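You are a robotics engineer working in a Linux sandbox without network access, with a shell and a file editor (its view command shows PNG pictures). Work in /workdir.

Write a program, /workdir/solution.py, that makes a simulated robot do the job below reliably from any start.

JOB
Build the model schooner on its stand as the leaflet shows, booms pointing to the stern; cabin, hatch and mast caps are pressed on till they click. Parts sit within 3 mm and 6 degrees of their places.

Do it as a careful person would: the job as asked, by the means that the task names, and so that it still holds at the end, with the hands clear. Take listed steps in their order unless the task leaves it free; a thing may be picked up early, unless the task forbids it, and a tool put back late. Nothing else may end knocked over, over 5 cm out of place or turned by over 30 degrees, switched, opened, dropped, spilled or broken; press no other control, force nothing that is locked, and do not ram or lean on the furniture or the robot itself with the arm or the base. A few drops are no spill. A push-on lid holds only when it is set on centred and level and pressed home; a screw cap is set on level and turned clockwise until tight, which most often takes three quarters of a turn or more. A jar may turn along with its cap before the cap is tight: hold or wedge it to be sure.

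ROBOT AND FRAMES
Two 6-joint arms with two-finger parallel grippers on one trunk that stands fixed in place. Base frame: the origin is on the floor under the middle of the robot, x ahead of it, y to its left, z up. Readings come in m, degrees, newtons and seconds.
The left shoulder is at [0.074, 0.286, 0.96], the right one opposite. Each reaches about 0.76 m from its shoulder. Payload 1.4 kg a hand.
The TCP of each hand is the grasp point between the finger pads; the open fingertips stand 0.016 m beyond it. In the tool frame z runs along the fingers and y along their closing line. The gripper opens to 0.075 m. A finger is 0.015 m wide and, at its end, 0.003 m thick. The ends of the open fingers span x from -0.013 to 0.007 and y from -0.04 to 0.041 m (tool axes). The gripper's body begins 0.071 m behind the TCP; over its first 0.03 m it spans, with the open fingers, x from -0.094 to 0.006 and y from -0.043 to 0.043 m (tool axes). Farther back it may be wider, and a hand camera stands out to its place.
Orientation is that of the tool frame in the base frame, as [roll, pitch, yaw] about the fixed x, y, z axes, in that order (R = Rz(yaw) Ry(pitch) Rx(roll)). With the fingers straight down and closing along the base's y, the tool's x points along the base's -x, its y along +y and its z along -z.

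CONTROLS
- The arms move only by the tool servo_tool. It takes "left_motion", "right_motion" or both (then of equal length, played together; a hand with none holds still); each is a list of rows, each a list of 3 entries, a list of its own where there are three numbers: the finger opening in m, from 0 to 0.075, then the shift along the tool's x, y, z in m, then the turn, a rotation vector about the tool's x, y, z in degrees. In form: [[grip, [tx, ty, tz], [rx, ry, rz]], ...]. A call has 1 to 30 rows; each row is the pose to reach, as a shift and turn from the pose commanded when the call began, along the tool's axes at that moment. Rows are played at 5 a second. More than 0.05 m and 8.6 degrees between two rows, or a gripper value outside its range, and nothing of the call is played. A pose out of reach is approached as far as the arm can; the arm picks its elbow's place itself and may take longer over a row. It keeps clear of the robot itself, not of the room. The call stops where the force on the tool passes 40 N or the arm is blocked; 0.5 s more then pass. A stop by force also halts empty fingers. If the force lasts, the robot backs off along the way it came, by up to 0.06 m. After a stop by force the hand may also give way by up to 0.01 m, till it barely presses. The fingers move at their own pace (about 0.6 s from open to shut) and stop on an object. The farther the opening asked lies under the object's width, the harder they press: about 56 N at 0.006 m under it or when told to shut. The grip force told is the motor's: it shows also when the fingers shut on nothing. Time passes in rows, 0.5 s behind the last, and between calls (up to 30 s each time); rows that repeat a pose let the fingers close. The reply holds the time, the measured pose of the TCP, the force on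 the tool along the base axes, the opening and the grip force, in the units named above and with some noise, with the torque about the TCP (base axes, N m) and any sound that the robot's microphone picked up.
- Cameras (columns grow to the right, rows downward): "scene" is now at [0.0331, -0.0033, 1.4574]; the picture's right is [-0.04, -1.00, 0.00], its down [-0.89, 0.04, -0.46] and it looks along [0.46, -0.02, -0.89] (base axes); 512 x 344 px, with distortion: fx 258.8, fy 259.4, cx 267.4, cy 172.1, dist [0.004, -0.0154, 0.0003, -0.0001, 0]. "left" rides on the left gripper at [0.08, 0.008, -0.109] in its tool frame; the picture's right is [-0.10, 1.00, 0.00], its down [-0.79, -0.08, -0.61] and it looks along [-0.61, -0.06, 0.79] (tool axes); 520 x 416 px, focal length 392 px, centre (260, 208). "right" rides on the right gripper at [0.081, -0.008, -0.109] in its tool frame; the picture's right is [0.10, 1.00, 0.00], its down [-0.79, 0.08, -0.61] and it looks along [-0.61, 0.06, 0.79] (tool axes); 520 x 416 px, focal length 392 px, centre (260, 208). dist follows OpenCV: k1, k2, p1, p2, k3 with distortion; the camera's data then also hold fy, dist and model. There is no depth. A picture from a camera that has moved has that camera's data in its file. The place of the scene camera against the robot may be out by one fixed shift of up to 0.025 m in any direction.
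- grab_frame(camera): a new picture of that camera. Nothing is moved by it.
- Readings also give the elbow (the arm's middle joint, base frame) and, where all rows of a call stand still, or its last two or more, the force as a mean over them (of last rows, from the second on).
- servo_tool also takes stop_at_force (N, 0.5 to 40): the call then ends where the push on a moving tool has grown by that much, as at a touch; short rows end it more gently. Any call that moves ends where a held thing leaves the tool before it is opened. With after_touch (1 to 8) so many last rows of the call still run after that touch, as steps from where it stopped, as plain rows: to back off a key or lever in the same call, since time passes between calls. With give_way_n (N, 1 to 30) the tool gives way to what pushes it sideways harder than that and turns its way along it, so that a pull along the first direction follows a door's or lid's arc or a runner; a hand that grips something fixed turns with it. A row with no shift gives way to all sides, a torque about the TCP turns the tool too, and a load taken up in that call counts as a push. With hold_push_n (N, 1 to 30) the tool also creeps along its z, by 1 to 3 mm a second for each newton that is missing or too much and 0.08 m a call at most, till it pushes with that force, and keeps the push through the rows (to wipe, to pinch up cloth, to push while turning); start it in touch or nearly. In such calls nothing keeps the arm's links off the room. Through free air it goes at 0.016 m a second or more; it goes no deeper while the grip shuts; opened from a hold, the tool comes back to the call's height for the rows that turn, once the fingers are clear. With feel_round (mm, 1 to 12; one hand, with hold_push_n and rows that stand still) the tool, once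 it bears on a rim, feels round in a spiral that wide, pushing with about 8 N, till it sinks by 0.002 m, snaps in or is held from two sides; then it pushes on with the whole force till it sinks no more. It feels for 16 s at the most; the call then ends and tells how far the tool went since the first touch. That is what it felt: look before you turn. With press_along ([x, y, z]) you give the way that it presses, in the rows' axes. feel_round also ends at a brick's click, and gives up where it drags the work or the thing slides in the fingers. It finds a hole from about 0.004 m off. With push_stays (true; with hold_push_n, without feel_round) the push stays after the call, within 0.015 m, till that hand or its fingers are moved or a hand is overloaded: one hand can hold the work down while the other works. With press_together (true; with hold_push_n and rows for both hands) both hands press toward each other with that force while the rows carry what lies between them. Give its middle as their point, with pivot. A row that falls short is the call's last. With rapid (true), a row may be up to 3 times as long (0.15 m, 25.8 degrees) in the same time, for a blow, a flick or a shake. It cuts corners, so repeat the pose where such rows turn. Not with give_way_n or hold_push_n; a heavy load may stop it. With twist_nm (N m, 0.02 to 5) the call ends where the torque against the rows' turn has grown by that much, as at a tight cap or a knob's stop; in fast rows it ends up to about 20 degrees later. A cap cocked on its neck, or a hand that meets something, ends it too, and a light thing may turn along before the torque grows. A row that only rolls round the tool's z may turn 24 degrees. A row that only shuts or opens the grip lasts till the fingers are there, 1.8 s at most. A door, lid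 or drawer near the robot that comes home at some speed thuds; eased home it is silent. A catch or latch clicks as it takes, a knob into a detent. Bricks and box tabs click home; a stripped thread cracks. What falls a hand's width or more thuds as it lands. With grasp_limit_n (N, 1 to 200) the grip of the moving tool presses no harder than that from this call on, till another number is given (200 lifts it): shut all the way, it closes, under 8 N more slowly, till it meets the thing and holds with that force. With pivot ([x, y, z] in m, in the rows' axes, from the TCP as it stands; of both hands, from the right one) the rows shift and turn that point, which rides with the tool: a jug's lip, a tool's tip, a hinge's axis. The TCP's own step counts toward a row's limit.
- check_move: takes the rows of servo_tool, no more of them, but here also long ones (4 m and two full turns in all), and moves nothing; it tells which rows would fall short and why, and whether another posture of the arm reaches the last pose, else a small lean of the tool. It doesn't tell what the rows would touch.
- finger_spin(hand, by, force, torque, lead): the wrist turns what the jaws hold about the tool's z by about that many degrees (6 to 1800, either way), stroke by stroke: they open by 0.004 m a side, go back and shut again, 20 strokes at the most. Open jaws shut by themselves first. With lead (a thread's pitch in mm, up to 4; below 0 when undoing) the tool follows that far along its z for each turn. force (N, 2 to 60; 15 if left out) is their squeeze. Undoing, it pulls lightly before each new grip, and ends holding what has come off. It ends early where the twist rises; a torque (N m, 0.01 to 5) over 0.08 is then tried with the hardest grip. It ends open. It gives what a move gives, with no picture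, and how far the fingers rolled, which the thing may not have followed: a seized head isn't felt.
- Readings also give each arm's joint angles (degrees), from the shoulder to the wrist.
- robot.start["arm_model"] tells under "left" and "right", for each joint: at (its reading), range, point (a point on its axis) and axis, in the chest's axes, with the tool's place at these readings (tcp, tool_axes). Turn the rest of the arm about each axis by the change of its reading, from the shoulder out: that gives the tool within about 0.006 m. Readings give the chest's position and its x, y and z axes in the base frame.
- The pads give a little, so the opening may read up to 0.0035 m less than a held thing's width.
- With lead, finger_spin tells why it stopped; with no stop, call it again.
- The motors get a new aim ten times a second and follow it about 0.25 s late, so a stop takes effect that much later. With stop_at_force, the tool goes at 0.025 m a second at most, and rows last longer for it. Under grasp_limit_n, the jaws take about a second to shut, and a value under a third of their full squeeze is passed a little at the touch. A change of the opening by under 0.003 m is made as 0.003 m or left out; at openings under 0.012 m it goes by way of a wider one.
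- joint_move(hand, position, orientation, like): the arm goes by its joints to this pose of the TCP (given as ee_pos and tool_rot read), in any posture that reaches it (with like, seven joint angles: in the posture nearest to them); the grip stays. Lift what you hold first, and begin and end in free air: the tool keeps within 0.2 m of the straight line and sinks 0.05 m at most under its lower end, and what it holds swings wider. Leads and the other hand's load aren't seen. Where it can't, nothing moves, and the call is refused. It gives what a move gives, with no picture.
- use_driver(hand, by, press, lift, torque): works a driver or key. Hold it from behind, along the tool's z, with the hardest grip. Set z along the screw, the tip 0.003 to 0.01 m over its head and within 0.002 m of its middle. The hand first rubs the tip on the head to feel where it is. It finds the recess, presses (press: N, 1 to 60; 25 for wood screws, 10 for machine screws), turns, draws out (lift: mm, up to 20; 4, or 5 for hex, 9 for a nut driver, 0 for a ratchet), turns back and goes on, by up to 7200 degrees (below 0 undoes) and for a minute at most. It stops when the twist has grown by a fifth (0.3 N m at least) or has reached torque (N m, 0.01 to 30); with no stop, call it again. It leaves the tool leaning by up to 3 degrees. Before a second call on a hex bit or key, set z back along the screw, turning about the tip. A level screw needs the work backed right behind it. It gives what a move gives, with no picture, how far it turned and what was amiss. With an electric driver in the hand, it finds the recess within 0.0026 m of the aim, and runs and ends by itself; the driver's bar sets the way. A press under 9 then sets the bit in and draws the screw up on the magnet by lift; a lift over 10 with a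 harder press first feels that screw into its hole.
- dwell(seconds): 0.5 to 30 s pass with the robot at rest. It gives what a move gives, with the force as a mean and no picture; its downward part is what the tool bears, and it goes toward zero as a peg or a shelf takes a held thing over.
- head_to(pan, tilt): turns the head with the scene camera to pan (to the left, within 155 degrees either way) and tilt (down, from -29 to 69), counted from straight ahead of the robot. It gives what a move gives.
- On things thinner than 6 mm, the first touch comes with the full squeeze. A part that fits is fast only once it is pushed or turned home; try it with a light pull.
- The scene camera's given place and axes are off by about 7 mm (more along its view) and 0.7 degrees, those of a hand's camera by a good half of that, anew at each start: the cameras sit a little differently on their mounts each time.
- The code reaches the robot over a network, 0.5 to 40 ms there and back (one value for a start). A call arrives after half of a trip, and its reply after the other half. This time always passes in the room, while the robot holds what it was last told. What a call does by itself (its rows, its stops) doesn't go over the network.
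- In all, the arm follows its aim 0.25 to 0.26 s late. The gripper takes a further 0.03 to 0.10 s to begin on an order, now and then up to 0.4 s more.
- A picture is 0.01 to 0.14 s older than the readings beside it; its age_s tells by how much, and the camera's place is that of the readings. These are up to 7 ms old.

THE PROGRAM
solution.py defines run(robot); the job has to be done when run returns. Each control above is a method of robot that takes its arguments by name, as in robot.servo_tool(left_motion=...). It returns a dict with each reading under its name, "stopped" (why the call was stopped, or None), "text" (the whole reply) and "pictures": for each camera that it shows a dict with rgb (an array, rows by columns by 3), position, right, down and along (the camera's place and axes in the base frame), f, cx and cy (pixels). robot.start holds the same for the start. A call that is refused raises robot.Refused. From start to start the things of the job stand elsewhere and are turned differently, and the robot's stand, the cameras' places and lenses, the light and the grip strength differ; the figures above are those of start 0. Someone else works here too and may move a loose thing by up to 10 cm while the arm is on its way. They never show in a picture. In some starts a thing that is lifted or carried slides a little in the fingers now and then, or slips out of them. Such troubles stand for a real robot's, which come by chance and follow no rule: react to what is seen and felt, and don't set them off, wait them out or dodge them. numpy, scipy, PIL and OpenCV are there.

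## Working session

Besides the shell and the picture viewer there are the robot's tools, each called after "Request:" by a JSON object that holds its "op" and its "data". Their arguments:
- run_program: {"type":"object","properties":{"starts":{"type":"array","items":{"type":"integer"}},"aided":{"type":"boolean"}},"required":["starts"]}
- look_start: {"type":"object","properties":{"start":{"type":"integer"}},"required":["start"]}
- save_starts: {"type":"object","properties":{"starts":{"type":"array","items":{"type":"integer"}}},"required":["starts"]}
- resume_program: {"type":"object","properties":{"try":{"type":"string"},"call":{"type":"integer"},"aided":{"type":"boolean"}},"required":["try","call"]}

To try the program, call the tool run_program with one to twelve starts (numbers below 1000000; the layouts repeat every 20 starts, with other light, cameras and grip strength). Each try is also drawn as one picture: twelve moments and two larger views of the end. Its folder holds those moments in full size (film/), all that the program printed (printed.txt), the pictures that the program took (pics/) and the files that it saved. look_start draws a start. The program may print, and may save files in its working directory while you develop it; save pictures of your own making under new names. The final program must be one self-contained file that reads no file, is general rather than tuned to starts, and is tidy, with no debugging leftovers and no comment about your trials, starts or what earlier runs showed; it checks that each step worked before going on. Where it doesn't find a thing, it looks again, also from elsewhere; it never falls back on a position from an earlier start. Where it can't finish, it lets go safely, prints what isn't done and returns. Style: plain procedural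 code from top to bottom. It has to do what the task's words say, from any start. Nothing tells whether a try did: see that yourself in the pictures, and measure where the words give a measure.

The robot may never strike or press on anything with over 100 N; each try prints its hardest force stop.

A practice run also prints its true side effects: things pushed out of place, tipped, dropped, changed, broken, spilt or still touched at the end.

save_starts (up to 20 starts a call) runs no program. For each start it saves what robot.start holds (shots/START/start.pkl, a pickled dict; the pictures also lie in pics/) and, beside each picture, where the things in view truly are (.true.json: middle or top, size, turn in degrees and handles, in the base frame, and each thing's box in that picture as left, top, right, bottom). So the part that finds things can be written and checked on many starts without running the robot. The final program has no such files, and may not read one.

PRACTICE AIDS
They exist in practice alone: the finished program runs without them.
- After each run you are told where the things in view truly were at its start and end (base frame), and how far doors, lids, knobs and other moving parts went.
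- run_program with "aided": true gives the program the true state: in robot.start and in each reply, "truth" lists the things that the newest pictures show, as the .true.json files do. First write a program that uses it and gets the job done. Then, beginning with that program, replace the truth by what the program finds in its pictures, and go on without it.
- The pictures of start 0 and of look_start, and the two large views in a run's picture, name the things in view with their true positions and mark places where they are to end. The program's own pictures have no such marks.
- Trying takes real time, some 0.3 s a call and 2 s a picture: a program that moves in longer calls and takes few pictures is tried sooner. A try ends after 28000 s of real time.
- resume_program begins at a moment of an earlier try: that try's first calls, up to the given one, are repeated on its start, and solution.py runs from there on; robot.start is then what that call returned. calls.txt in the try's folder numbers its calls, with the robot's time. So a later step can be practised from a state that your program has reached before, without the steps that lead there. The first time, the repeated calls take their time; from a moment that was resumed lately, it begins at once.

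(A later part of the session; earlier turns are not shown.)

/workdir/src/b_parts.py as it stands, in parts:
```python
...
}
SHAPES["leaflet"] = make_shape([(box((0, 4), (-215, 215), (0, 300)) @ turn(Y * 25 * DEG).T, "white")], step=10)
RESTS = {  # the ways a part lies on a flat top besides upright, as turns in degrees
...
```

```bash
cd /workdir && sed -i 's/box((0, 4), (-215, 215), (0, 300)) @ turn(Y \* 25 \* DEG).T/box((0, 2), (-212, 212), (1, 301)) @ turn(Y * 30.5 * DEG).T/' src/b_parts.py && python t17.py
```

```text
100 19 stan 0.61/0.7/0.26 red  0.67/1.0/0.18 blue 0.67/1.0/0.14 tray 0.48/0.7/0.01 leaf 0.70/0.9/0.35 keel 0.42/0.5/0.05 BAD yell 0.66/1.0/0.15 deck 0.88/0.0/0.00 BAD whit 0.66/1.0/0.21
101 16 stan 0.67/0.7/0.14 red  0.73/0.9/0.19 blue 0.60/0.9/0.13 tray 0.57/0.8/0.04 leaf 0.33/0.5/0.05 keel 0.30/0.9/0.01 BAD yell 0.62/1.0/0.14 deck 0.63/0.9/0.14 whit 0.72/0.9/0.13
102 20 stan 0.77/0.7/0.37 red  0.80/0.9/0.22 blue 0.76/0.9/0.17 tray 0.67/0.7/0.14 leaf 0.70/0.9/0.64 keel 0.61/1.0/0.18 yell 0.62/0.9/0.13 deck 0.66/0.5/0.05 whit 0.67/1.0/0.14
103 21 stan 0.72/0.8/0.15 red  0.83/0.9/0.27 blue 0.81/0.9/0.19 tray 0.59/0.7/0.18 leaf 0.35/0.6/0.02 keel 0.54/0.9/0.15 yell 0.64/1.0/0.11 deck 0.66/0.8/0.16 whit 0.51/0.9/0.08
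104 17 stan 0.60/0.6/0.09 red  0.78/0.9/0.22 blue 0.65/0.9/0.13 tray 0.57/0.7/0.04 leaf 0.47/0.5/0.03 keel 0.59/1.0/0.17 yell 0.66/1.0/0.16 deck 0.61/0.7/0.11 whit 0.63/1.0/0.13
105 18 stan 0.64/0.6/0.11 red  0.77/1.0/0.23 blue 0.66/0.9/0.12 tray 0.64/0.7/0.12 leaf 0.49/0.9/0.21 keel 0.61/1.0/0.19 yell 0.65/1.0/0.17 deck 0.89/0.0/0.01 BAD whit 0.63/1.0/0.13
106 21 stan 0.68/0.7/0.16 red  0.68/0.9/0.16 blue 0.65/0.9/0.16 tray 0.49/0.7/0.02 leaf 0.48/0.8/0.04 keel 0.56/0.9/0.14 yell 0.57/0.9/0.15 deck 0.62/0.8/0.11 whit 0.66/0.9/0.12
107 22 stan 0.61/0.7/0.11 red  0.69/0.9/0.26 blue 0.65/1.0/0.12 tray 0.48/0.8/0.01 leaf 0.65/0.9/0.34 keel 0.58/0.9/0.06 yell 0.71/1.0/0.18 deck 0.71/0.7/0.27 whit 0.60/0.9/0.10
108 24 stan 0.67/0.8/0.13 red  0.71/0.8/0.20 blue 0.64/0.8/0.17 tray 0.55/0.7/0.05 leaf 0.43/0.7/0.12 keel 0.70/0.7/0.18 yell 0.89/0.0/0.02 BAD deck 0.67/0.8/0.25 whit 0.61/1.0/0.14
109 20 stan 0.59/0.7/0.12 red  0.68/1.0/0.19 blue 0.64/1.0/0.14 tray 0.51/0.8/0.04 leaf 0.52/0.8/0.26 keel 0.50/1.0/0.17 yell 0.66/1.0/0.15 deck 0.68/0.8/0.22 whit 0.53/0.9/0.03
110 23 stan 0.68/0.8/0.26 red  0.71/0.9/0.20 blue 0.61/1.0/0.07 tray 0.48/0.8/0.01 leaf 0.35/0.2/0.03 keel 0.55/0.9/0.16 yell 0.64/1.0/0.14 deck 0.65/0.9/0.19 whit 0.62/0.8/0.12
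111 17 stan 0.73/0.8/0.13 red  0.75/1.0/0.20 blue 0.61/0.9/0.18 tray 0.69/0.7/0.05 leaf 0.47/0.7/0.10 keel 0.40/0.4/0.03 BAD yell 0.76/1.0/0.38 deck 0.67/0.8/0.15 whit 0.75/0.0/0.04 BAD
```

View /workdir/v/a.png

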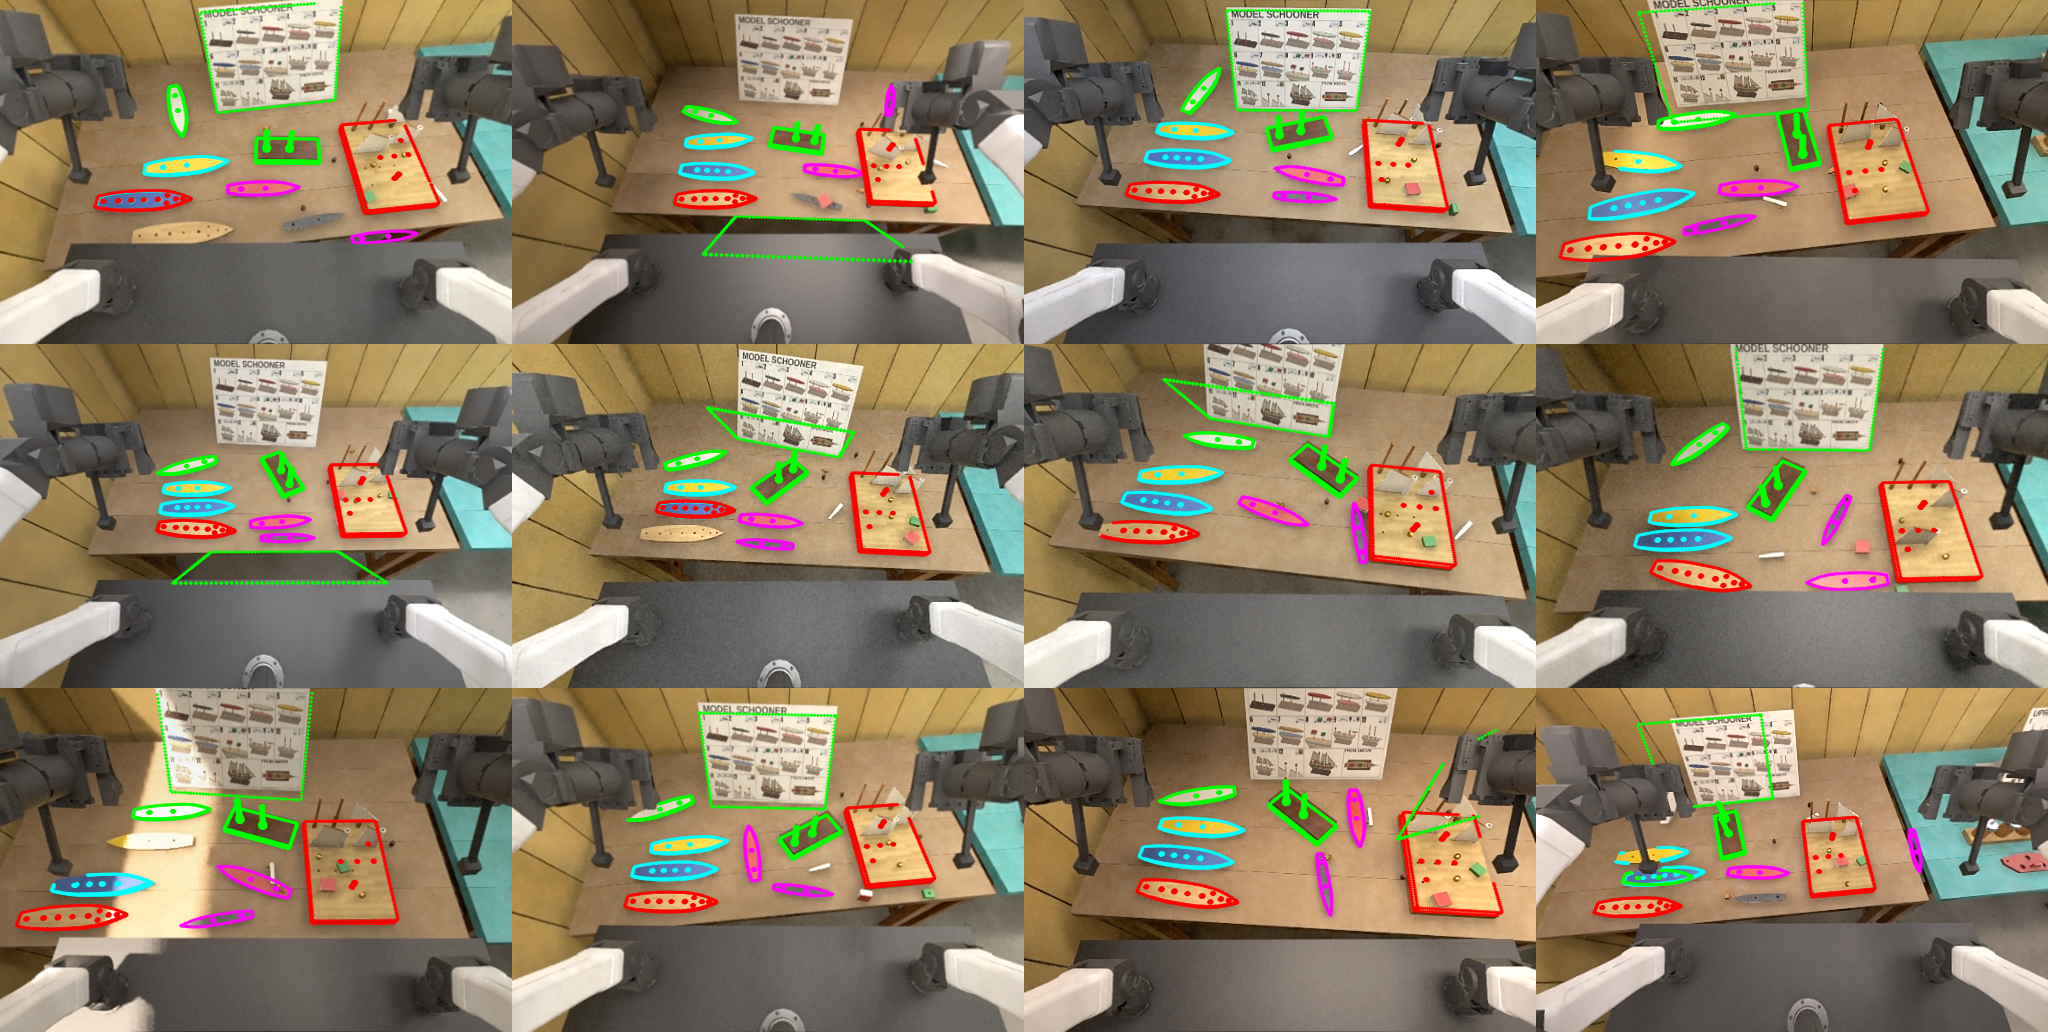

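```bash
cd /workdir && ls && wc -l src/*.py
```

```text
bundle.py
cal1.py
cal2.py
cal3.py
dev.py
devlog.py
draw.py
exp.py
exp2.py
exp3.py
exp4.py
exp5.py
extra_models.py
fake0.py
fitg.py
kin.py
kin_test.py
lg.py
lib0.py
model.py
mont.py
pics
rect.py
replay.py
rot.py
rp.py
runs
sh.py
shots
show.py
solution.py
src
start0
t1.py
t10.py
t11.py
t12.py
t13.py
t14.py
t15.py
t16.py
t17.py
t18.py
t2.py
t3.py
t4.py
t5.py
t6.py
t7.py
t8.py
t9.py
top.py
v
  200 src/a_geom.py
  102 src/b_parts.py
   84 src/c_arm.py
  201 src/d_vision.py
  208 src/e_world.py
  156 src/f_motion.py
  122 src/g_find.py
 1073 total
```

```bash
cd /workdir && cat src/a_geom.py src/b_parts.py
```

```text
"""Builds the model schooner on its stand with a two-armed robot."""
import itertools
import math
from types import SimpleNamespace as Record

import cv2
import numpy as np
from scipy.linalg import block_diag
from scipy.spatial import ConvexHull
from scipy.spatial.transform import Rotation

MM = 0.001
DEG = np.pi / 180
X, Y, Z = np.eye(3)


# ---------------------------------------------------------------- poses

def turn(vector):
    return cv2.Rodrigues(np.asarray(vector, float))[0]


def turn_of(matrix):
    sine = np.array([matrix[2, 1] - matrix[1, 2], matrix[0, 2] - matrix[2, 0], matrix[1, 0] - matrix[0, 1]]) / 2
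    size, cosine = np.linalg.norm(sine), (np.trace(matrix) - 1) / 2
    if cosine < -0.9:
        return Rotation.from_matrix(matrix).as_rotvec()
    return sine * (np.arctan2(size, cosine) / size if size > 1e-12 else 1)


def frame(place=(0, 0, 0), axes=None):
    pose = np.eye(4)
    pose[:3, 3] = place
    if axes is not None:
        pose[:3, :3] = axes
    return pose


def inverse(pose):
    return frame(-pose[:3, :3].T @ pose[:3, 3], pose[:3, :3].T)


def carry(pose, points):
    return np.asarray(points) @ pose[:3, :3].T + pose[:3, 3]


def shifted(pose, shift):
    return frame(pose[:3, 3] + shift, pose[:3, :3])


def nudged(pose, step):
    """The pose shifted by step[:3] and turned by step[3:], along the axes it is given in."""
    return frame(pose[:3, 3] + step[:3], turn(step[3:]) @ pose[:3, :3])


def step_between(start, end):
    return np.concatenate([end[:3, 3] - start[:3, 3], turn_of(end[:3, :3] @ start[:3, :3].T)])


def lever(arm):
    """Turns a nudge about one point into the same nudge about a point that far from it."""
    matrix = np.eye(6)
    matrix[:3, 3:] = [[0, arm[2], -arm[1]], [-arm[2], 0, arm[0]], [arm[1], -arm[0], 0]]
    return matrix


def both(axes):
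    """Turns both halves of a nudge by these axes."""
    matrix = np.zeros((6, 6))
    matrix[:3, :3] = matrix[3:, 3:] = axes
    return matrix


def norm(vector):
    return float(np.linalg.norm(vector))


def unit(vector):
    return np.asarray(vector, float) / max(norm(vector), 1e-12)


def heading(vector):
    return np.arctan2(vector[1], vector[0])


def wrap(angle):
    return (angle + np.pi) % (2 * np.pi) - np.pi


def spread(shift_mm, turn_deg):
    """The covariance of a pose from the standard deviations of its three shifts and three turns."""
    return np.diag(np.concatenate([np.broadcast_to(shift_mm, 3) * MM, np.broadcast_to(turn_deg, 3) * DEG]) ** 2)


# ---------------------------------------------------------------- shapes, given in mm

def box(xs, ys, zs):
    return np.array(list(itertools.product(xs, ys, zs)), float)


def lathe(profile, at=(0, 0), sides=20):
    """Corner points of a round body from its (height, radius) profile."""
    angles = (np.arange(sides) + 0.5) * 2 * np.pi / sides
    grow = 2 / (1 + np.cos(np.pi / sides))
    return np.array([(at[0] + grow * r * np.cos(a), at[1] + grow * r * np.sin(a), z) for z, r in profile for a in angles])


def square(profile, at=(0, 0)):
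    return np.vstack([box((at[0] - r, at[0] + r), (at[1] - r, at[1] + r), (z,)) for z, r in profile])


def rod(start, end, radius):
    axis = np.subtract(end, start)
    axes = Rotation.align_vectors([axis], [Z])[0].as_matrix()
    return lathe([(0, radius), (norm(axis), radius)], sides=10) @ axes.T + start


def ring_mark(centre, radius, normal=Z, corners=16):
    """Outline of a hole or a painted spot; with four corners it is a square of that half width."""
    angles = (np.arange(corners) + 0.5) * 2 * np.pi / corners
    first = X if abs(normal[0]) < 0.5 else Y
    radius = radius * (2 ** 0.5 if corners == 4 else 1.01)
    points = centre + radius * (np.outer(np.cos(angles), first) + np.outer(np.sin(angles), np.cross(normal, first)))
    return points, np.asarray(normal, float)


def skin_points(hull, pitch):
    """Points spread over the faces of a convex hull, each with its normal."""
    random, triangles = np.random.default_rng(0), hull.points[hull.simplices]
    areas = np.linalg.norm(np.cross(triangles[:, 1] - triangles[:, 0], triangles[:, 2] - triangles[:, 0]), axis=1)
    picks = random.choice(len(areas), min(math.ceil(hull.area / pitch ** 2), 400), p=areas / areas.sum())
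    return [(random.dirichlet(np.ones(3)) @ triangles[k], hull.equations[k, :3]) for k in picks]


def make_shape(bodies, marks=(), step=2.0, creases=True):
    """A shape from convex bodies (points, colour) and dark marks, with points along all edges."""
    edges, solids, skin = [], [], []
    for points, colour in bodies:
        hull = ConvexHull(points)
        planes, face = np.unique(hull.equations.round(5) + 0.0, axis=0, return_inverse=True)
        face = face.ravel()
        for i, (corners, beside) in enumerate(zip(hull.simplices, hull.neighbors)):
            for k, j in enumerate(beside):
                if j > i and face[i] != face[j]:
                    a, b = np.delete(corners, k)
                    first, second = planes[face[i], :3], planes[face[j], :3]
                    edges.append((points[a], points[b], first, second, int(creases and first @ second < 0.75), len(solids)))
        skin += [(*point * MM, *normal, len(solids)) for point, normal in skin_points(hull, 1.6 * step)]
        solids.append(Record(points=points[hull.vertices] * MM, planes=planes * (1, 1, 1, MM), colour=colour))
    for points, normal in marks:
        edges += [(a, b, normal, normal, 2, -1) for a, b in zip(points, np.roll(points, -1, 0))]
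    rows = []
    for a, b, first, second, kind, owner in edges:
        length = norm(b - a)
        pitch = min(step, 2.0) if kind == 2 else step
        count = max(1, round(length / pitch))
        for t in (np.arange(count) + 0.5) / count:
            rows.append([*(a + t * (b - a)) * MM, *(b - a) / length, *first, *second, kind, min(1, length / pitch), owner])
    rows = np.array(rows)
    corners = np.vstack([solid.points for solid in solids])
    centre = (corners.min(0) + corners.max(0)) / 2
    shape = Record(solids=solids, marks=[(points * MM, normal) for points, normal in marks], corners=corners,
                   centre=centre, radius=np.linalg.norm(corners - centre, axis=1).max(),
                   planes=np.vstack([solid.planes for solid in solids]),
                   starts=np.cumsum([0] + [len(solid.planes) for solid in solids[:-1]]))
    heights = np.maximum.reduceat(rows[:, :3] @ shape.planes[:, :3].T + shape.planes[:, 3], shape.starts, axis=1)
    owners = rows[:, 14].astype(int)
    alike = np.array([[i != j and a.colour == b.colour for j, b in enumerate(solids)] for i, a in enumerate(solids)])
    seams = ((heights < 0.05 * MM) & alike[owners]).any(1) & (owners >= 0)
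    rows = rows[(heights.min(1) > -0.2 * MM) & ~seams]
    shape.points, shape.tangents, shape.first, shape.second = (rows[:, k:k + 3] for k in (0, 3, 6, 9))
    shape.kinds, shape.shares, shape.owners = rows[:, 12], rows[:, 13], rows[:, 14].astype(int)
    shape.skin = np.array(skin)
    cloud = np.vstack([corners, shape.points])
    shape.cloud = cloud[np.unique(np.floor(cloud / (min(step, 3) * MM)), axis=0, return_index=True)[1]]
    return shape


def clearance(shape, points):
    """A lower bound of each point's distance from the shape; negative inside."""
    heights = points @ shape.planes[:, :3].T + shape.planes[:, 3]
    return np.maximum.reduceat(heights, shape.starts, axis=1).min(1)


def hidden_by(shape, points, eye, margin):
    """Which points the shape, grown by the margin, hides from the eye."""
    rays = eye - points
    along = np.clip(((shape.centre - points) * rays).sum(1) / (rays * rays).sum(1), 0, 1)
    near = np.linalg.norm(points + along[:, None] * rays - shape.centre, axis=1) < shape.radius + 2 * MM
    hidden = np.zeros(len(points), bool)
    if near.any():
        a = points[near] @ shape.planes[:, :3].T + shape.planes[:, 3] - margin
        drop = a - (shape.planes[:, :3] @ eye + shape.planes[:, 3] - margin)
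        crossing = a / np.where(np.abs(drop) < 1e-12, 1e-12, drop)
        enter = np.maximum.reduceat(np.where(drop >= 0, crossing, 0), shape.starts, axis=1)
        leave = np.minimum.reduceat(np.where(drop < 0, crossing, 1), shape.starts, axis=1)
        hidden[near] = (np.maximum(enter, 0) < np.minimum(leave, 1)).any(1)
    return hidden


# ---------------------------------------------------------------- the kit, in mm; x points to the bow

TABLE = 0.74
TRAY_TOP = TABLE + 24 * MM
STATIONS = np.array([0, 0.076, 0.162, 0.293, 0.48, 0.631, 0.736, 0.818, 0.893, 1])
BEAMS = np.array([0.563, 0.709, 0.849, 0.972, 1, 0.966, 0.854, 0.685, 0.459, 0.037])
STERN_PIN, MAIN_MAST, FORE_MAST = -72.0, -36.0, 40.0
KEEL_LEVEL, DECK_LEVEL, COLLAR, MAST_TOP = 27, 97, 26.3, 128
PIN_HOLES = [(STERN_PIN, 0, 3.9, 16), (0, 0, 2.9, 16)]
MAST_HOLES = [(MAIN_MAST, 0, 3.9, 16), (FORE_MAST, 0, 3.9, 16)]
PEG_HOLES = [(-114.5, 0, 2.95, 4), (66, 12, 2.7, 16), (66, -12, 2.7, 16), (91, 0, 2.95, 4), (112, 0, 2.95, 4)]
PLANKS = {  # underside and top as (stern, length, beam), thickness, colour, holes
    "keel": ((-91, 150, 18), (-99.9, 179.4, 25.9), 12, "black", PIN_HOLES),
    "red plank": ((-100.2, 179, 24), (-110.7, 209.8, 42.7), 12, "red", PIN_HOLES),
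    "white plank": ((-111.2, 209.7, 42), (-120.2, 234, 52.7), 12, "white", PIN_HOLES),
    "yellow plank": ((-119, 232, 51), (-126.9, 251.3, 56.3), 12, "yellow", PIN_HOLES),
    "blue plank": ((-126.4, 249.5, 55), (-132, 263.9, 57.9), 12, "blue", PIN_HOLES + MAST_HOLES),
    "deck": ((-131.5, 262.5, 58.3), (-133.8, 268.3, 58.9), 10, "pale wood", PIN_HOLES + MAST_HOLES + PEG_HOLES),
}
ROUND_PEG = (lathe([(-9, 1.7), (-8, 2.45), (0, 2.45)]), "wood")
SQUARE_PEG = (square([(-9, 1.6), (-8, 2.6), (0, 2.6)]), "wood")
TRAY_HOLES = [(-140, 0, 2.95, 4), (-195, -5, 2.95, 4), (-140, -45, 2.7, 16), (-140, -90, 2.7, 16)]


def hole_marks(holes, level):
    return [ring_mark((x, y, level), radius, Z, corners) for x, y, radius, corners in holes]


def plank_shape(underside, top, thickness, colour, holes):
    outline = [(stern + t * length, side * b * beam / 2, z) for t, b in zip(STATIONS, BEAMS) for side in (-1, 1)
               for (stern, length, beam), z in ((underside, 0), (top, thickness))]
    return make_shape([(np.array(outline), colour)], hole_marks(holes, thickness), step=4)


def house_shape(length, width, height, roof, walls, top, hole, portholes=()):
    """A deckhouse whose roof stands out all round, with the hole for a pin in its underside."""
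    bodies = [(box((1 - length / 2, length / 2 - 1), (0.9 - width / 2, width / 2 - 0.9), (0, height - roof)), walls),
              (box((-length / 2, length / 2), (-width / 2, width / 2), (height - roof, height)), top)]
    marks = [ring_mark((x, side * (width / 2 - 0.9), 8.5), 2.4, side * Y) for x in portholes for side in (1, -1)]
    return make_shape(bodies, marks + [ring_mark((0, 0, 0), hole, -Z)])


def cloth(corners):
    return np.array([(x, y, z) for x, z in corners for y in (-1.1, 1.1)]), "cloth"


def gaff_shape(boom, peak, height):
    bodies = [(lathe([(0, 6.85), (77.6, 6.85)]), "cloth"), cloth([(-5, 4), (-boom, 4), (-peak, height), (-5, 72)]),
              (rod((-6, 0, 3.4), (-boom - 1, 0, 3.4), 1.3), "wood"), (rod((-6, 0, 72.4), (-peak, 0, height), 1.85), "wood")]
    return make_shape(bodies, [ring_mark((0, 0, 77.6), 4), ring_mark((0, 0, 0), 4, -Z)], step=2.5)


def helm_shape():
    spokes = [(np.cos(a), np.sin(a)) for a in np.arange(4) * 45 * DEG]
    wheel = [(rod((7.4, -10 * a, 12 - 10 * b), (7.4, 10 * a, 12 + 10 * b), 0.8), "brass") for a, b in spokes]
    wheel.append((lathe([(6.5, 7.5), (8.4, 7.5)])[:, (2, 1, 0)] + (0, 0, 12), "brass"))
    shape = make_shape([(square([(0, 5.4), (16, 5.4)]), "wood"), SQUARE_PEG, *wheel], step=1.5)
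    shape.shares *= np.where(shape.owners < 2, 1, 0.3)
    return shape


SHAPES = {name: plank_shape(*sizes) for name, sizes in PLANKS.items()} | {
    "stand": make_shape([(box((-105.5, 93.5), (-41.8, 41.8), (0, 14.8)), "dark wood")]
                        + [(lathe([(14.8, 7.6), (KEEL_LEVEL, 7.6)], (x, 0)), "brass") for x in (STERN_PIN, 0)]
                        + [(lathe([(KEEL_LEVEL, r), (105.5, r), (107.8, r - 1.4)], (x, 0)), "wood")
                           for x, r in ((STERN_PIN, 3.8), (0, 2.75))], step=3),
    "tray": make_shape([(np.vstack([box((-272, 22), (-180, 30), (-24, 0)), box((-275, 25), (-177, 27), (-24, 0))]), "pale wood"),
                        (lathe([(0, 3.5), (27, 3.5)], (-65, -70)), "wood")], hole_marks(TRAY_HOLES, 0), step=5),
    "cabin": house_shape(37.8, 33.5, 17.8, 2.5, "white", "red", 3.7, (-8, 8)),
    "hatch": house_shape(27.5, 31.3, 12.8, 1.8, "green", "green", 2.9),
    "bowsprit": make_shape([(np.vstack([box((-11.9, 12.5), (-5.05, 5.05), (0, 9.9)), box((56,), (-2.55, 2.55), (0, 9.9))]), "white"),
                            SQUARE_PEG], step=1.5),
    "cask": make_shape([(lathe([(0, 5.7), (3.7, 6.85), (13, 6.85), (16.7, 5.7)]), "dark wood"), ROUND_PEG], step=1.5),
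    "helm": helm_shape(),
    "mast": make_shape([(lathe([(0, 6.25), (COLLAR, 6.25)]), "wood"), (lathe([(-21, 2.7), (-19.5, 3.75), (0, 3.75)]), "wood"),
                        (lathe([(COLLAR, 3.75), (MAST_TOP - 1.7, 3.75), (MAST_TOP - 0.3, 2.4)]), "wood")]),
    "jib": make_shape([(square([(0, 5.4), (25, 5.4)]), "wood"), SQUARE_PEG, cloth([(-23.3, 24.9), (59, 24.9), (-29.3, 112)]),
                       (rod((-24, 0, 24), (59.5, 0, 24), 1.3), "wood")], step=2.5),
    "small gaff": gaff_shape(58, 43, 94.8),
    "large gaff": gaff_shape(88, 65.3, 103.8),
    "cap": make_shape([(lathe([(0, 7.3), (7.1, 7.3), (11.4, 7), (14.6, 3.3)]), "brass")], [ring_mark((0, 0, 0), 3.9, -Z)], step=1.5),
}
SHAPES["leaflet"] = make_shape([(box((0, 2), (-212, 212), (1, 301)) @ turn(Y * 30.5 * DEG).T, "white")], step=10)
RESTS = {  # the ways a part lies on a flat top besides upright, as turns in degrees
    "cask": [(0, 96, 0), (180, 0, 0)], "cap": [(0, 90, 0), (180, 0, 0)], "helm": [(0, 90, 0), (0, -90, 0)],
    "bowsprit": [(0, 9, 0), (90, 0, 0), (-90, 0, 0), (180, 0, 0)], "mast": [(0, 91.5, 0)],
    "cabin": [(86, 0, 0), (0, 86, 0), (180, 0, 0)], "hatch": [(84, 0, 0), (0, 84, 0), (180, 0, 0)],
    "jib": [(93, 0, 0), (-93, 0, 0)], "small gaff": [(90, 0, 0), (-90, 0, 0)], "large gaff": [(90, 0, 0), (-90, 0, 0)]}
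NEVER_UPRIGHT = ("helm", "bowsprit", "mast", "jib")
ROUND = ("cask", "cap", "mast")


def rests_of(name):
    return [turn(np.array(rest) * DEG) for rest in [(0, 0, 0)] * (name not in NEVER_UPRIGHT) + RESTS.get(name, [])]


def resting(name, axes, place):
    """The pose of a part, turned that way, whose middle is over this place on a flat top."""
    shape = SHAPES[name]
    return frame(place - (*(axes @ shape.centre)[:2], (shape.corners @ axes[2]).min()), axes)
```

```bash
cd /workdir && cat src/c_arm.py src/d_vision.py
```

```text
# ---------------------------------------------------------------- the arms

HANDS = ("left", "right")
SIDE = {"left": 1, "right": -1}
OTHER = {"left": "right", "right": "left"}
SHOULDERS = {hand: frame((0.06, 0.3 * SIDE[hand], 0.96)) for hand in HANDS}
UPPER_ARM, FOREARM, WRIST = 0.264, (0.245, 0, 0.06), 0.074
JOINTS = [((0, 0, 0), Z), ((0.02, 0, 0), Y), ((0, 0, UPPER_ARM), Y), (FOREARM, Y), ((WRIST, 0, 0), Z), ((0, 0, 0), X)]
FLANGE = frame((0.1664, 0, -0.044), turn(Y * 90 * DEG))
LOWEST, HIGHEST = np.array([[-100, -70, -62, -84, -84, -114], [100, 110, 80, 84, 84, 114]]) * DEG
LEVERS = np.array([0.55, 0.55, 0.45, 0.27, 0.2, 0.12])
MASSES = [(1, 1.47, (0, 0, 0.132)), (2, 0.98, (0.122, 0, 0.03)), (3, 0.87, (0.066, 0, 0)), (5, 0.8, (0.075, 0, -0.012))]
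PARKED = np.array([0, -25, 5, 35, 0, 0]) * DEG
DOWN = turn(Y * np.pi)
OPEN = 0.075


def camera_mount(hand):
    along = unit((-0.61, -0.0598 * SIDE[hand], 0.79))
    right = unit(np.cross(np.cross(along, (-0.0975 * SIDE[hand], 0.9952, 0)), along))
    return frame((0.08, 0.008 * SIDE[hand], -0.109), np.array([right, np.cross(along, right), along]).T)


def link_poses(base, q):
    """The poses of the six links and of the tool."""
    poses = [base]
    for (offset, axis), angle in zip(JOINTS, q):
        poses.append(poses[-1] @ frame(offset, turn(axis * angle)))
    return [*poses[1:], poses[-1] @ FLANGE]


def joints_for(base, tool):
    """The joint angles for a pose of the tool; beyond its reach the arm is stretched toward it."""
    flange = inverse(base) @ tool @ inverse(FLANGE)
    x, y, z = flange[:3, 3]
    yaw = math.atan2(y, x)
    rest = turn(-Z * yaw) @ flange[:3, :3]
    pitch = math.atan2(-rest[2, 0], rest[0, 0])
    out, up = math.hypot(x, y) - JOINTS[1][0][0] - WRIST * math.cos(pitch), z + WRIST * math.sin(pitch)
    length = math.hypot(*FOREARM)
    bend = math.acos(max(-1, min(1, (out ** 2 + up ** 2 - UPPER_ARM ** 2 - length ** 2) / (2 * UPPER_ARM * length))))
    shoulder = math.atan2(out, up) - math.atan2(length * math.sin(bend), UPPER_ARM + length * math.cos(bend))
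    elbow = bend - math.atan2(FOREARM[0], FOREARM[2])
    return np.array([yaw, shoulder, elbow, wrap(pitch - shoulder - elbow),
                     math.atan2(rest[1, 0], math.hypot(rest[1, 1], rest[1, 2])), math.atan2(-rest[1, 2], rest[1, 1])])


def joint_effects(q):
    """How each joint nudges the tool, and the weight that each joint bears."""
    poses = link_poses(np.eye(4), q)
    axes = np.array([pose[:3, :3] @ axis for pose, (_, axis) in zip(poses, JOINTS)])
    points = np.array([pose[:3, 3] for pose in poses[:6]])
    torques = sum((np.arange(6) <= link) * (np.cross(carry(poses[link], centre) - points, -9.81 * mass * Z) * axes).sum(1)
                  for link, mass, centre in MASSES)
    return np.vstack([np.cross(axes, poses[6][:3, 3] - points).T, axes.T]), torques


def finger_bodies(side, opening=0.0):
    levels = [(16, -5, 0, 0, 2.7), (-11, -32, 0, 1.2, 7.6), (-47, -70, 3, 6, 22.6), (-64, -94, 4, 6, 25)]
    sections = [np.array([(7, front, z), (7, outer, z), (heel, back, z), (heel, outer, z)]) + Y * opening / 2
                for z, heel, front, back, outer in levels]
    return [(np.vstack(pair) * (1, side, 1), "black") for pair in zip(sections, sections[1:])]


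def block(xs, ys, zs, step=15):
    return make_shape([(box(xs, ys, zs), "black")], step=step)


FINGERS = {side: make_shape(finger_bodies(side), step=5) for side in (1, -1)}
OPEN_FINGERS = make_shape(finger_bodies(1, OPEN / MM) + finger_bodies(-1, OPEN / MM), creases=False)
OPEN_FINGERS.shares *= OPEN_FINGERS.points[:, 2] > -44 * MM
PALM = block((-94, 9), (-45, 45), (-100, -62))
MOTOR = block((-82, -6), (-38, 38), (-200, -100))
CAMERA_STALK = {hand: block((0, 101), (8 * SIDE[hand] - 15, 8 * SIDE[hand] + 15), (-138, -99)) for hand in HANDS}
LINKS = {1: block((-35, 35), (-45, 45), (0, 300), 30), 2: block((-35, 280), (-42, 42), (0, 95), 30),
         3: block((-35, 108), (-45, 45), (-38, 85), 30)}
PLATFORM = (block((-200, 165), (-450, 450), (800, 875), 20), np.eye(4))


def gripper(tool, opening):
    """The fingers and the palm of a hand, as (shape, pose) pairs."""
    return [(FINGERS[side], tool @ frame(Y * side * opening / 2)) for side in (1, -1)] + [(PALM, tool)]


# ---------------------------------------------------------------- fitting shapes to pictures

def make_view(picture):
    """A picture without distortion; its pose and what blocks its sight are set by the caller."""
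    rgb, focal, centre = picture["rgb"], picture["f"], np.array([picture["cx"], picture["cy"]]) - 0.5
    if "dist" in picture:
        old = np.array([[focal, 0, centre[0]], [0, picture["fy"], centre[1]], [0, 0, 1]])
        new = np.array([[focal, 0, centre[0]], [0, focal, centre[1]], [0, 0, 1]])
        rgb = cv2.undistort(rgb, old, np.asarray(picture["dist"], float), None, new)
    axes = Rotation.from_matrix(np.array([picture["right"], picture["down"], picture["along"]]).T).as_matrix()
    return Record(rgb=rgb, image=cv2.GaussianBlur(rgb.astype(np.float32), (0, 0), 0.6), focal=focal, centre=centre,
                  size=np.array(rgb.shape[1::-1]), pose=frame(picture["position"], axes), blockers=[])


def project(view, points):
    local = (np.asarray(points) - view.pose[:3, 3]) @ view.pose[:3, :3]
    return local[..., :2] / np.maximum(local[..., 2:], 1e-3) * view.focal + view.centre


def on_level(view, pixels, height):
    """Where the rays through these pixels meet the level plane at that height."""
    flat = (np.asarray(pixels, float) - view.centre) / view.focal
    rays = np.concatenate([flat, np.ones_like(flat[..., :1])], -1) @ view.pose[:3, :3].T
    return view.pose[:3, 3] + rays * (height - view.pose[2, 3]) / np.minimum(rays[..., 2:], -1e-3)


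def pixels_at(image, pixels):
    pixels = np.asarray(pixels, np.float32)
    return cv2.remap(image, pixels[..., 0], pixels[..., 1], cv2.INTER_LINEAR, borderMode=cv2.BORDER_REPLICATE)


def in_the_way(view, points):
    """The blockers that may come between the camera and these points."""
    if not view.blockers or not len(points):
        return []
    middle, eye = points.mean(0), view.pose[:3, 3]
    centres = np.array([pose[:3, :3] @ shape.centre + pose[:3, 3] for shape, pose in view.blockers]) - eye
    along = np.clip(centres @ (middle - eye) / norm(middle - eye) ** 2, 0, 1)
    aside = np.linalg.norm(centres - along[:, None] * (middle - eye), axis=1) - np.linalg.norm(points - middle, axis=1).max()
    return [blocker for blocker, distance in zip(view.blockers, aside) if distance < blocker[0].radius + 0.01]


def in_sight(view, points, margin=0.6 * MM):
    pixels = project(view, points)
    seen = ((pixels > 3) & (pixels < view.size - 4)).all(1)
    for shape, pose in in_the_way(view, points[seen]):
        if seen.any():
            back = inverse(pose)
            seen[seen] = ~hidden_by(shape, carry(back, points[seen]), carry(back, view.pose[:3, 3]), margin)
    return seen


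def visible_edges(shape, pose, view):
    """Edge points of the shape that the view shows: their indices, pixels and picture normals."""
    eye = carry(inverse(pose), view.pose[:3, 3])
    rays = eye - shape.points
    rays /= np.linalg.norm(rays, axis=1, keepdims=True)
    first, second = (rays * shape.first).sum(1), (rays * shape.second).sum(1)
    outline = (first > 0) != (second > 0)
    index = np.flatnonzero(outline | ((shape.kinds > 0) & (first > 0.12) & (second > 0.12)))
    index = index[in_sight(view, carry(pose, shape.points[index]))]
    index = index[~hidden_by(shape, shape.points[index], eye, -0.15 * MM)]
    pixels = project(view, carry(pose, shape.points[index]))
    along = project(view, carry(pose, shape.points[index] + shape.tangents[index] * MM)) - pixels
    length = np.linalg.norm(along, axis=1, keepdims=True) + 1e-9
    depth = np.linalg.norm(eye - shape.points[index], axis=1)
    weights = shape.shares[index] * np.minimum(1, length[:, 0] * depth / (view.focal * MM))
    weights *= np.where(outline[index] | (shape.kinds[index] == 2), 1, 0.5)
    return Record(index=index, pixels=pixels, normals=along[:, ::-1] * (1, -1) / length, weights=weights)


def edge_profiles(view, edges, reach):
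    """Edge strength, 0 to 1, across each edge point from -reach to reach pixels in half pixels."""
    offsets = np.arange(-2 * reach - 2, 2 * reach + 3) / 2
    across = edges.pixels[:, None] + offsets[:, None] * edges.normals[:, None]
    along = (edges.normals[:, ::-1] * (1, -1))[:, None] * 1.3
    left, middle, right = (pixels_at(view.image, across + k * along) for k in (-1, 0, 1))
    colours = (left + middle + right) / 3
    level = np.sqrt(colours[:, 2:-2].mean(2) + 15)
    normal = np.linalg.norm(colours[:, 4:] - colours[:, :-4], axis=2)
    lengthwise = np.linalg.norm(right - left, axis=2)[:, 2:-2]
    return np.maximum(normal - 0.35 * lengthwise, 0) / level


def edge_candidates(view, edges, reach):
    """Up to three likely places of each edge along its normal, with their strengths."""
    strength = edge_profiles(view, edges, reach)
    low, middle, high = strength[:, :-2], strength[:, 1:-1], strength[:, 2:]
    peaks = np.where((middle >= low) & (middle > high), middle, 0)
    best = np.argsort(-peaks, axis=1)[:, :3]
    low, middle, high, peaks = (np.take_along_axis(a, best, 1) for a in (low, middle, high, peaks))
    fraction = np.clip((low - high) / np.minimum(2 * (low - 2 * middle + high), -1e-6), -0.5, 0.5)
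    relative = np.sqrt(peaks / (peaks[:, :1] + 1e-6))
    return (best + 1 + fraction) / 2 - reach, peaks ** 2 / (peaks ** 2 + 1.0) * relative


def edge_slopes(view, pose, points, normals):
    """How far each edge point moves along its picture normal with each part of a nudge of the pose."""
    arms = points @ pose[:3, :3].T
    local = (arms + pose[:3, 3] - view.pose[:3, 3]) @ view.pose[:3, :3]
    rate = np.column_stack([normals, -(normals * local[:, :2]).sum(1) / local[:, 2]]) * (view.focal / local[:, 2:])
    rate = rate @ view.pose[:3, :3].T
    return np.hstack([rate, np.cross(arms, rate)])


def fit_shape(shape, guess, view, doubt, reaches=(6, 3, 2), start=None):
    """The pose near the guess that lays the shape's edges on those in the view."""
    pose = guess if start is None else start
    prior = np.linalg.inv(doubt)
    fit = Record(pose=pose, support=0.0, count=0.0, information=np.zeros((6, 6)), pull=np.zeros(6))
    for reach in reaches:
        edges = visible_edges(shape, pose, view)
        if edges.weights.sum() < 2:
            break
        places, strengths = edge_candidates(view, edges, reach)
        points, rows = shape.points[edges.index], np.arange(len(places))
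        for width in np.maximum(reach * np.array([0.6, 0.4, 0.3, 0.22]), 0.7):
            gaps = places - ((project(view, carry(pose, points)) - edges.pixels) * edges.normals).sum(1)[:, None]
            votes = strengths / (1 + (gaps / width) ** 2) ** 2
            pick = votes.argmax(1)
            weights = votes[rows, pick] * edges.weights
            fit.count, fit.support = edges.weights.sum(), weights.sum() / edges.weights.sum()
            weights *= 6 / (1 + weights.sum() / 30)
            slopes = edge_slopes(view, pose, points, edges.normals)
            fit.information, fit.pull = slopes.T @ (slopes * weights[:, None]), slopes.T @ (weights * gaps[rows, pick])
            step = np.linalg.solve(fit.information + prior, fit.pull + prior @ step_between(pose, guess))
            fit.pull -= fit.information @ step
            fit.pose = pose = nudged(pose, step)
    return fit


def edge_field(image, blur):
    """For each pixel how strongly an edge runs in which direction, as three numbers."""
    image = cv2.GaussianBlur(image, (0, 0), 0.7 * blur)
    level = np.sqrt(image.mean(2) + 15)[..., None]
    dx, dy = (cv2.Sobel(image, -1, *order) * (blur / 4) / level for order in ((1, 0), (0, 1)))
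    field = np.dstack([(dx * dx).sum(2), (dx * dy).sum(2), (dy * dy).sum(2)])
    return field / (field[..., :1] + field[..., 2:] + 3.0)


def windows(field, reach):
    """The square round each pixel of the field."""
    padded = np.pad(np.atleast_3d(field), ((reach, reach), (reach, reach), (0, 0)))
    return np.lib.stride_tricks.sliding_window_view(padded, (2 * reach + 1,) * 2, axis=(0, 1))


def edge_scores(squares, edges):
    """How much edge is found under these edge points, for each shift of them."""
    (u, v), (a, b) = edges.pixels.round().astype(int).T, edges.normals.T
    return np.tensordot(np.float32([a * a - 0.3, 2 * a * b, b * b - 0.3] * edges.weights).T, squares[v, u], 2)


def peak_of(scores):
    return np.array(np.unravel_index(scores.argmax(), scores.shape)[::-1])


def best_shift(view, things, reach):
    """The shift in the picture that best lays the edges of these (shape, pose) pairs on the picture's."""
    squares = windows(edge_field(view.image, max(1, reach / 16)), reach)
    return peak_of(sum(edge_scores(squares, visible_edges(shape, pose, view)) for shape, pose in things)) - reach


PALETTE = {  # logarithms of red over green, of green over blue and of the brightness; how much the saturation varies
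    "black": (0.05, 0.05, 4.5, 0), "red": (0.8, 0.11, 4.74, 0.2), "white": (0.05, 0.09, 5.35, 0),
    "yellow": (0.19, 1.15, 4.96, 0.2), "blue": (-0.28, -0.42, 4.7, 0.25), "green": (-0.42, 0.52, 4.76, 0.2),
    "pale wood": (0.23, 0.46, 4.97, 0.05), "wood": (0.44, 0.55, 4.6, 0.15), "dark wood": (0.41, 0.31, 4.2, 0.15),
    "brass": (0.35, 0.95, 4.7, 0.22), "cloth": (0.07, 0.14, 5.25, 0), "table": (0.22, 0.3, 4.73, 0.05)}


def likeness(pixels, colour):
    """How well these pixels go with a colour in any light, from 0 to 1."""
    red, green, blue = np.moveaxis(np.log(pixels + 12), -1, 0)
    *mean, varies = PALETTE[colour]
    ways = np.array([(0.05, 0.08, -0.42), (varies * mean[0], varies * mean[1], 0)])
    off = np.stack([red - green, green - blue, (red + green + blue) / 3], -1) - mean - 0.5 * ways[0]
    return np.exp(-(off @ np.linalg.inv(np.diag([0.06, 0.07, 0.2]) ** 2 + ways.T @ ways) * off).sum(-1) / 2)


def colour_share(pixels, colour):
    """How sure it is that these pixels have that colour and don't show the table or the tray."""
    own = likeness(pixels, colour)
    return np.float32(own / (own + 0.02 + sum(likeness(pixels, other) for other in ("table", "pale wood") if other != colour)))


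def visible_skin(shape, pose, view):
    """The pixels of surface points that the view shows, and their colours."""
    eye = carry(inverse(pose), view.pose[:3, 3])
    rays = eye - shape.skin[:, :3]
    facing = (rays * shape.skin[:, 3:6]).sum(1) / np.linalg.norm(rays, axis=1)
    skin = shape.skin[facing > 0.15 + 0.7 * (np.arange(len(rays)) * 0.618 % 1)]
    skin = skin[in_sight(view, carry(pose, skin[:, :3])) & ~hidden_by(shape, skin[:, :3], eye, -0.15 * MM)]
    return project(view, carry(pose, skin[:, :3])), np.array([solid.colour for solid in shape.solids])[skin[:, 6].astype(int)]


def tint(shape, pose, view):
    """The share of the shape's surface that has its colour in the view."""
    pixels, colours = visible_skin(shape, pose, view)
    shares = [colour_share(pixels_at(view.image, pixels[colours == colour][None]), colour).sum() for colour in set(colours)]
    return sum(shares) / max(len(pixels), 1)
```

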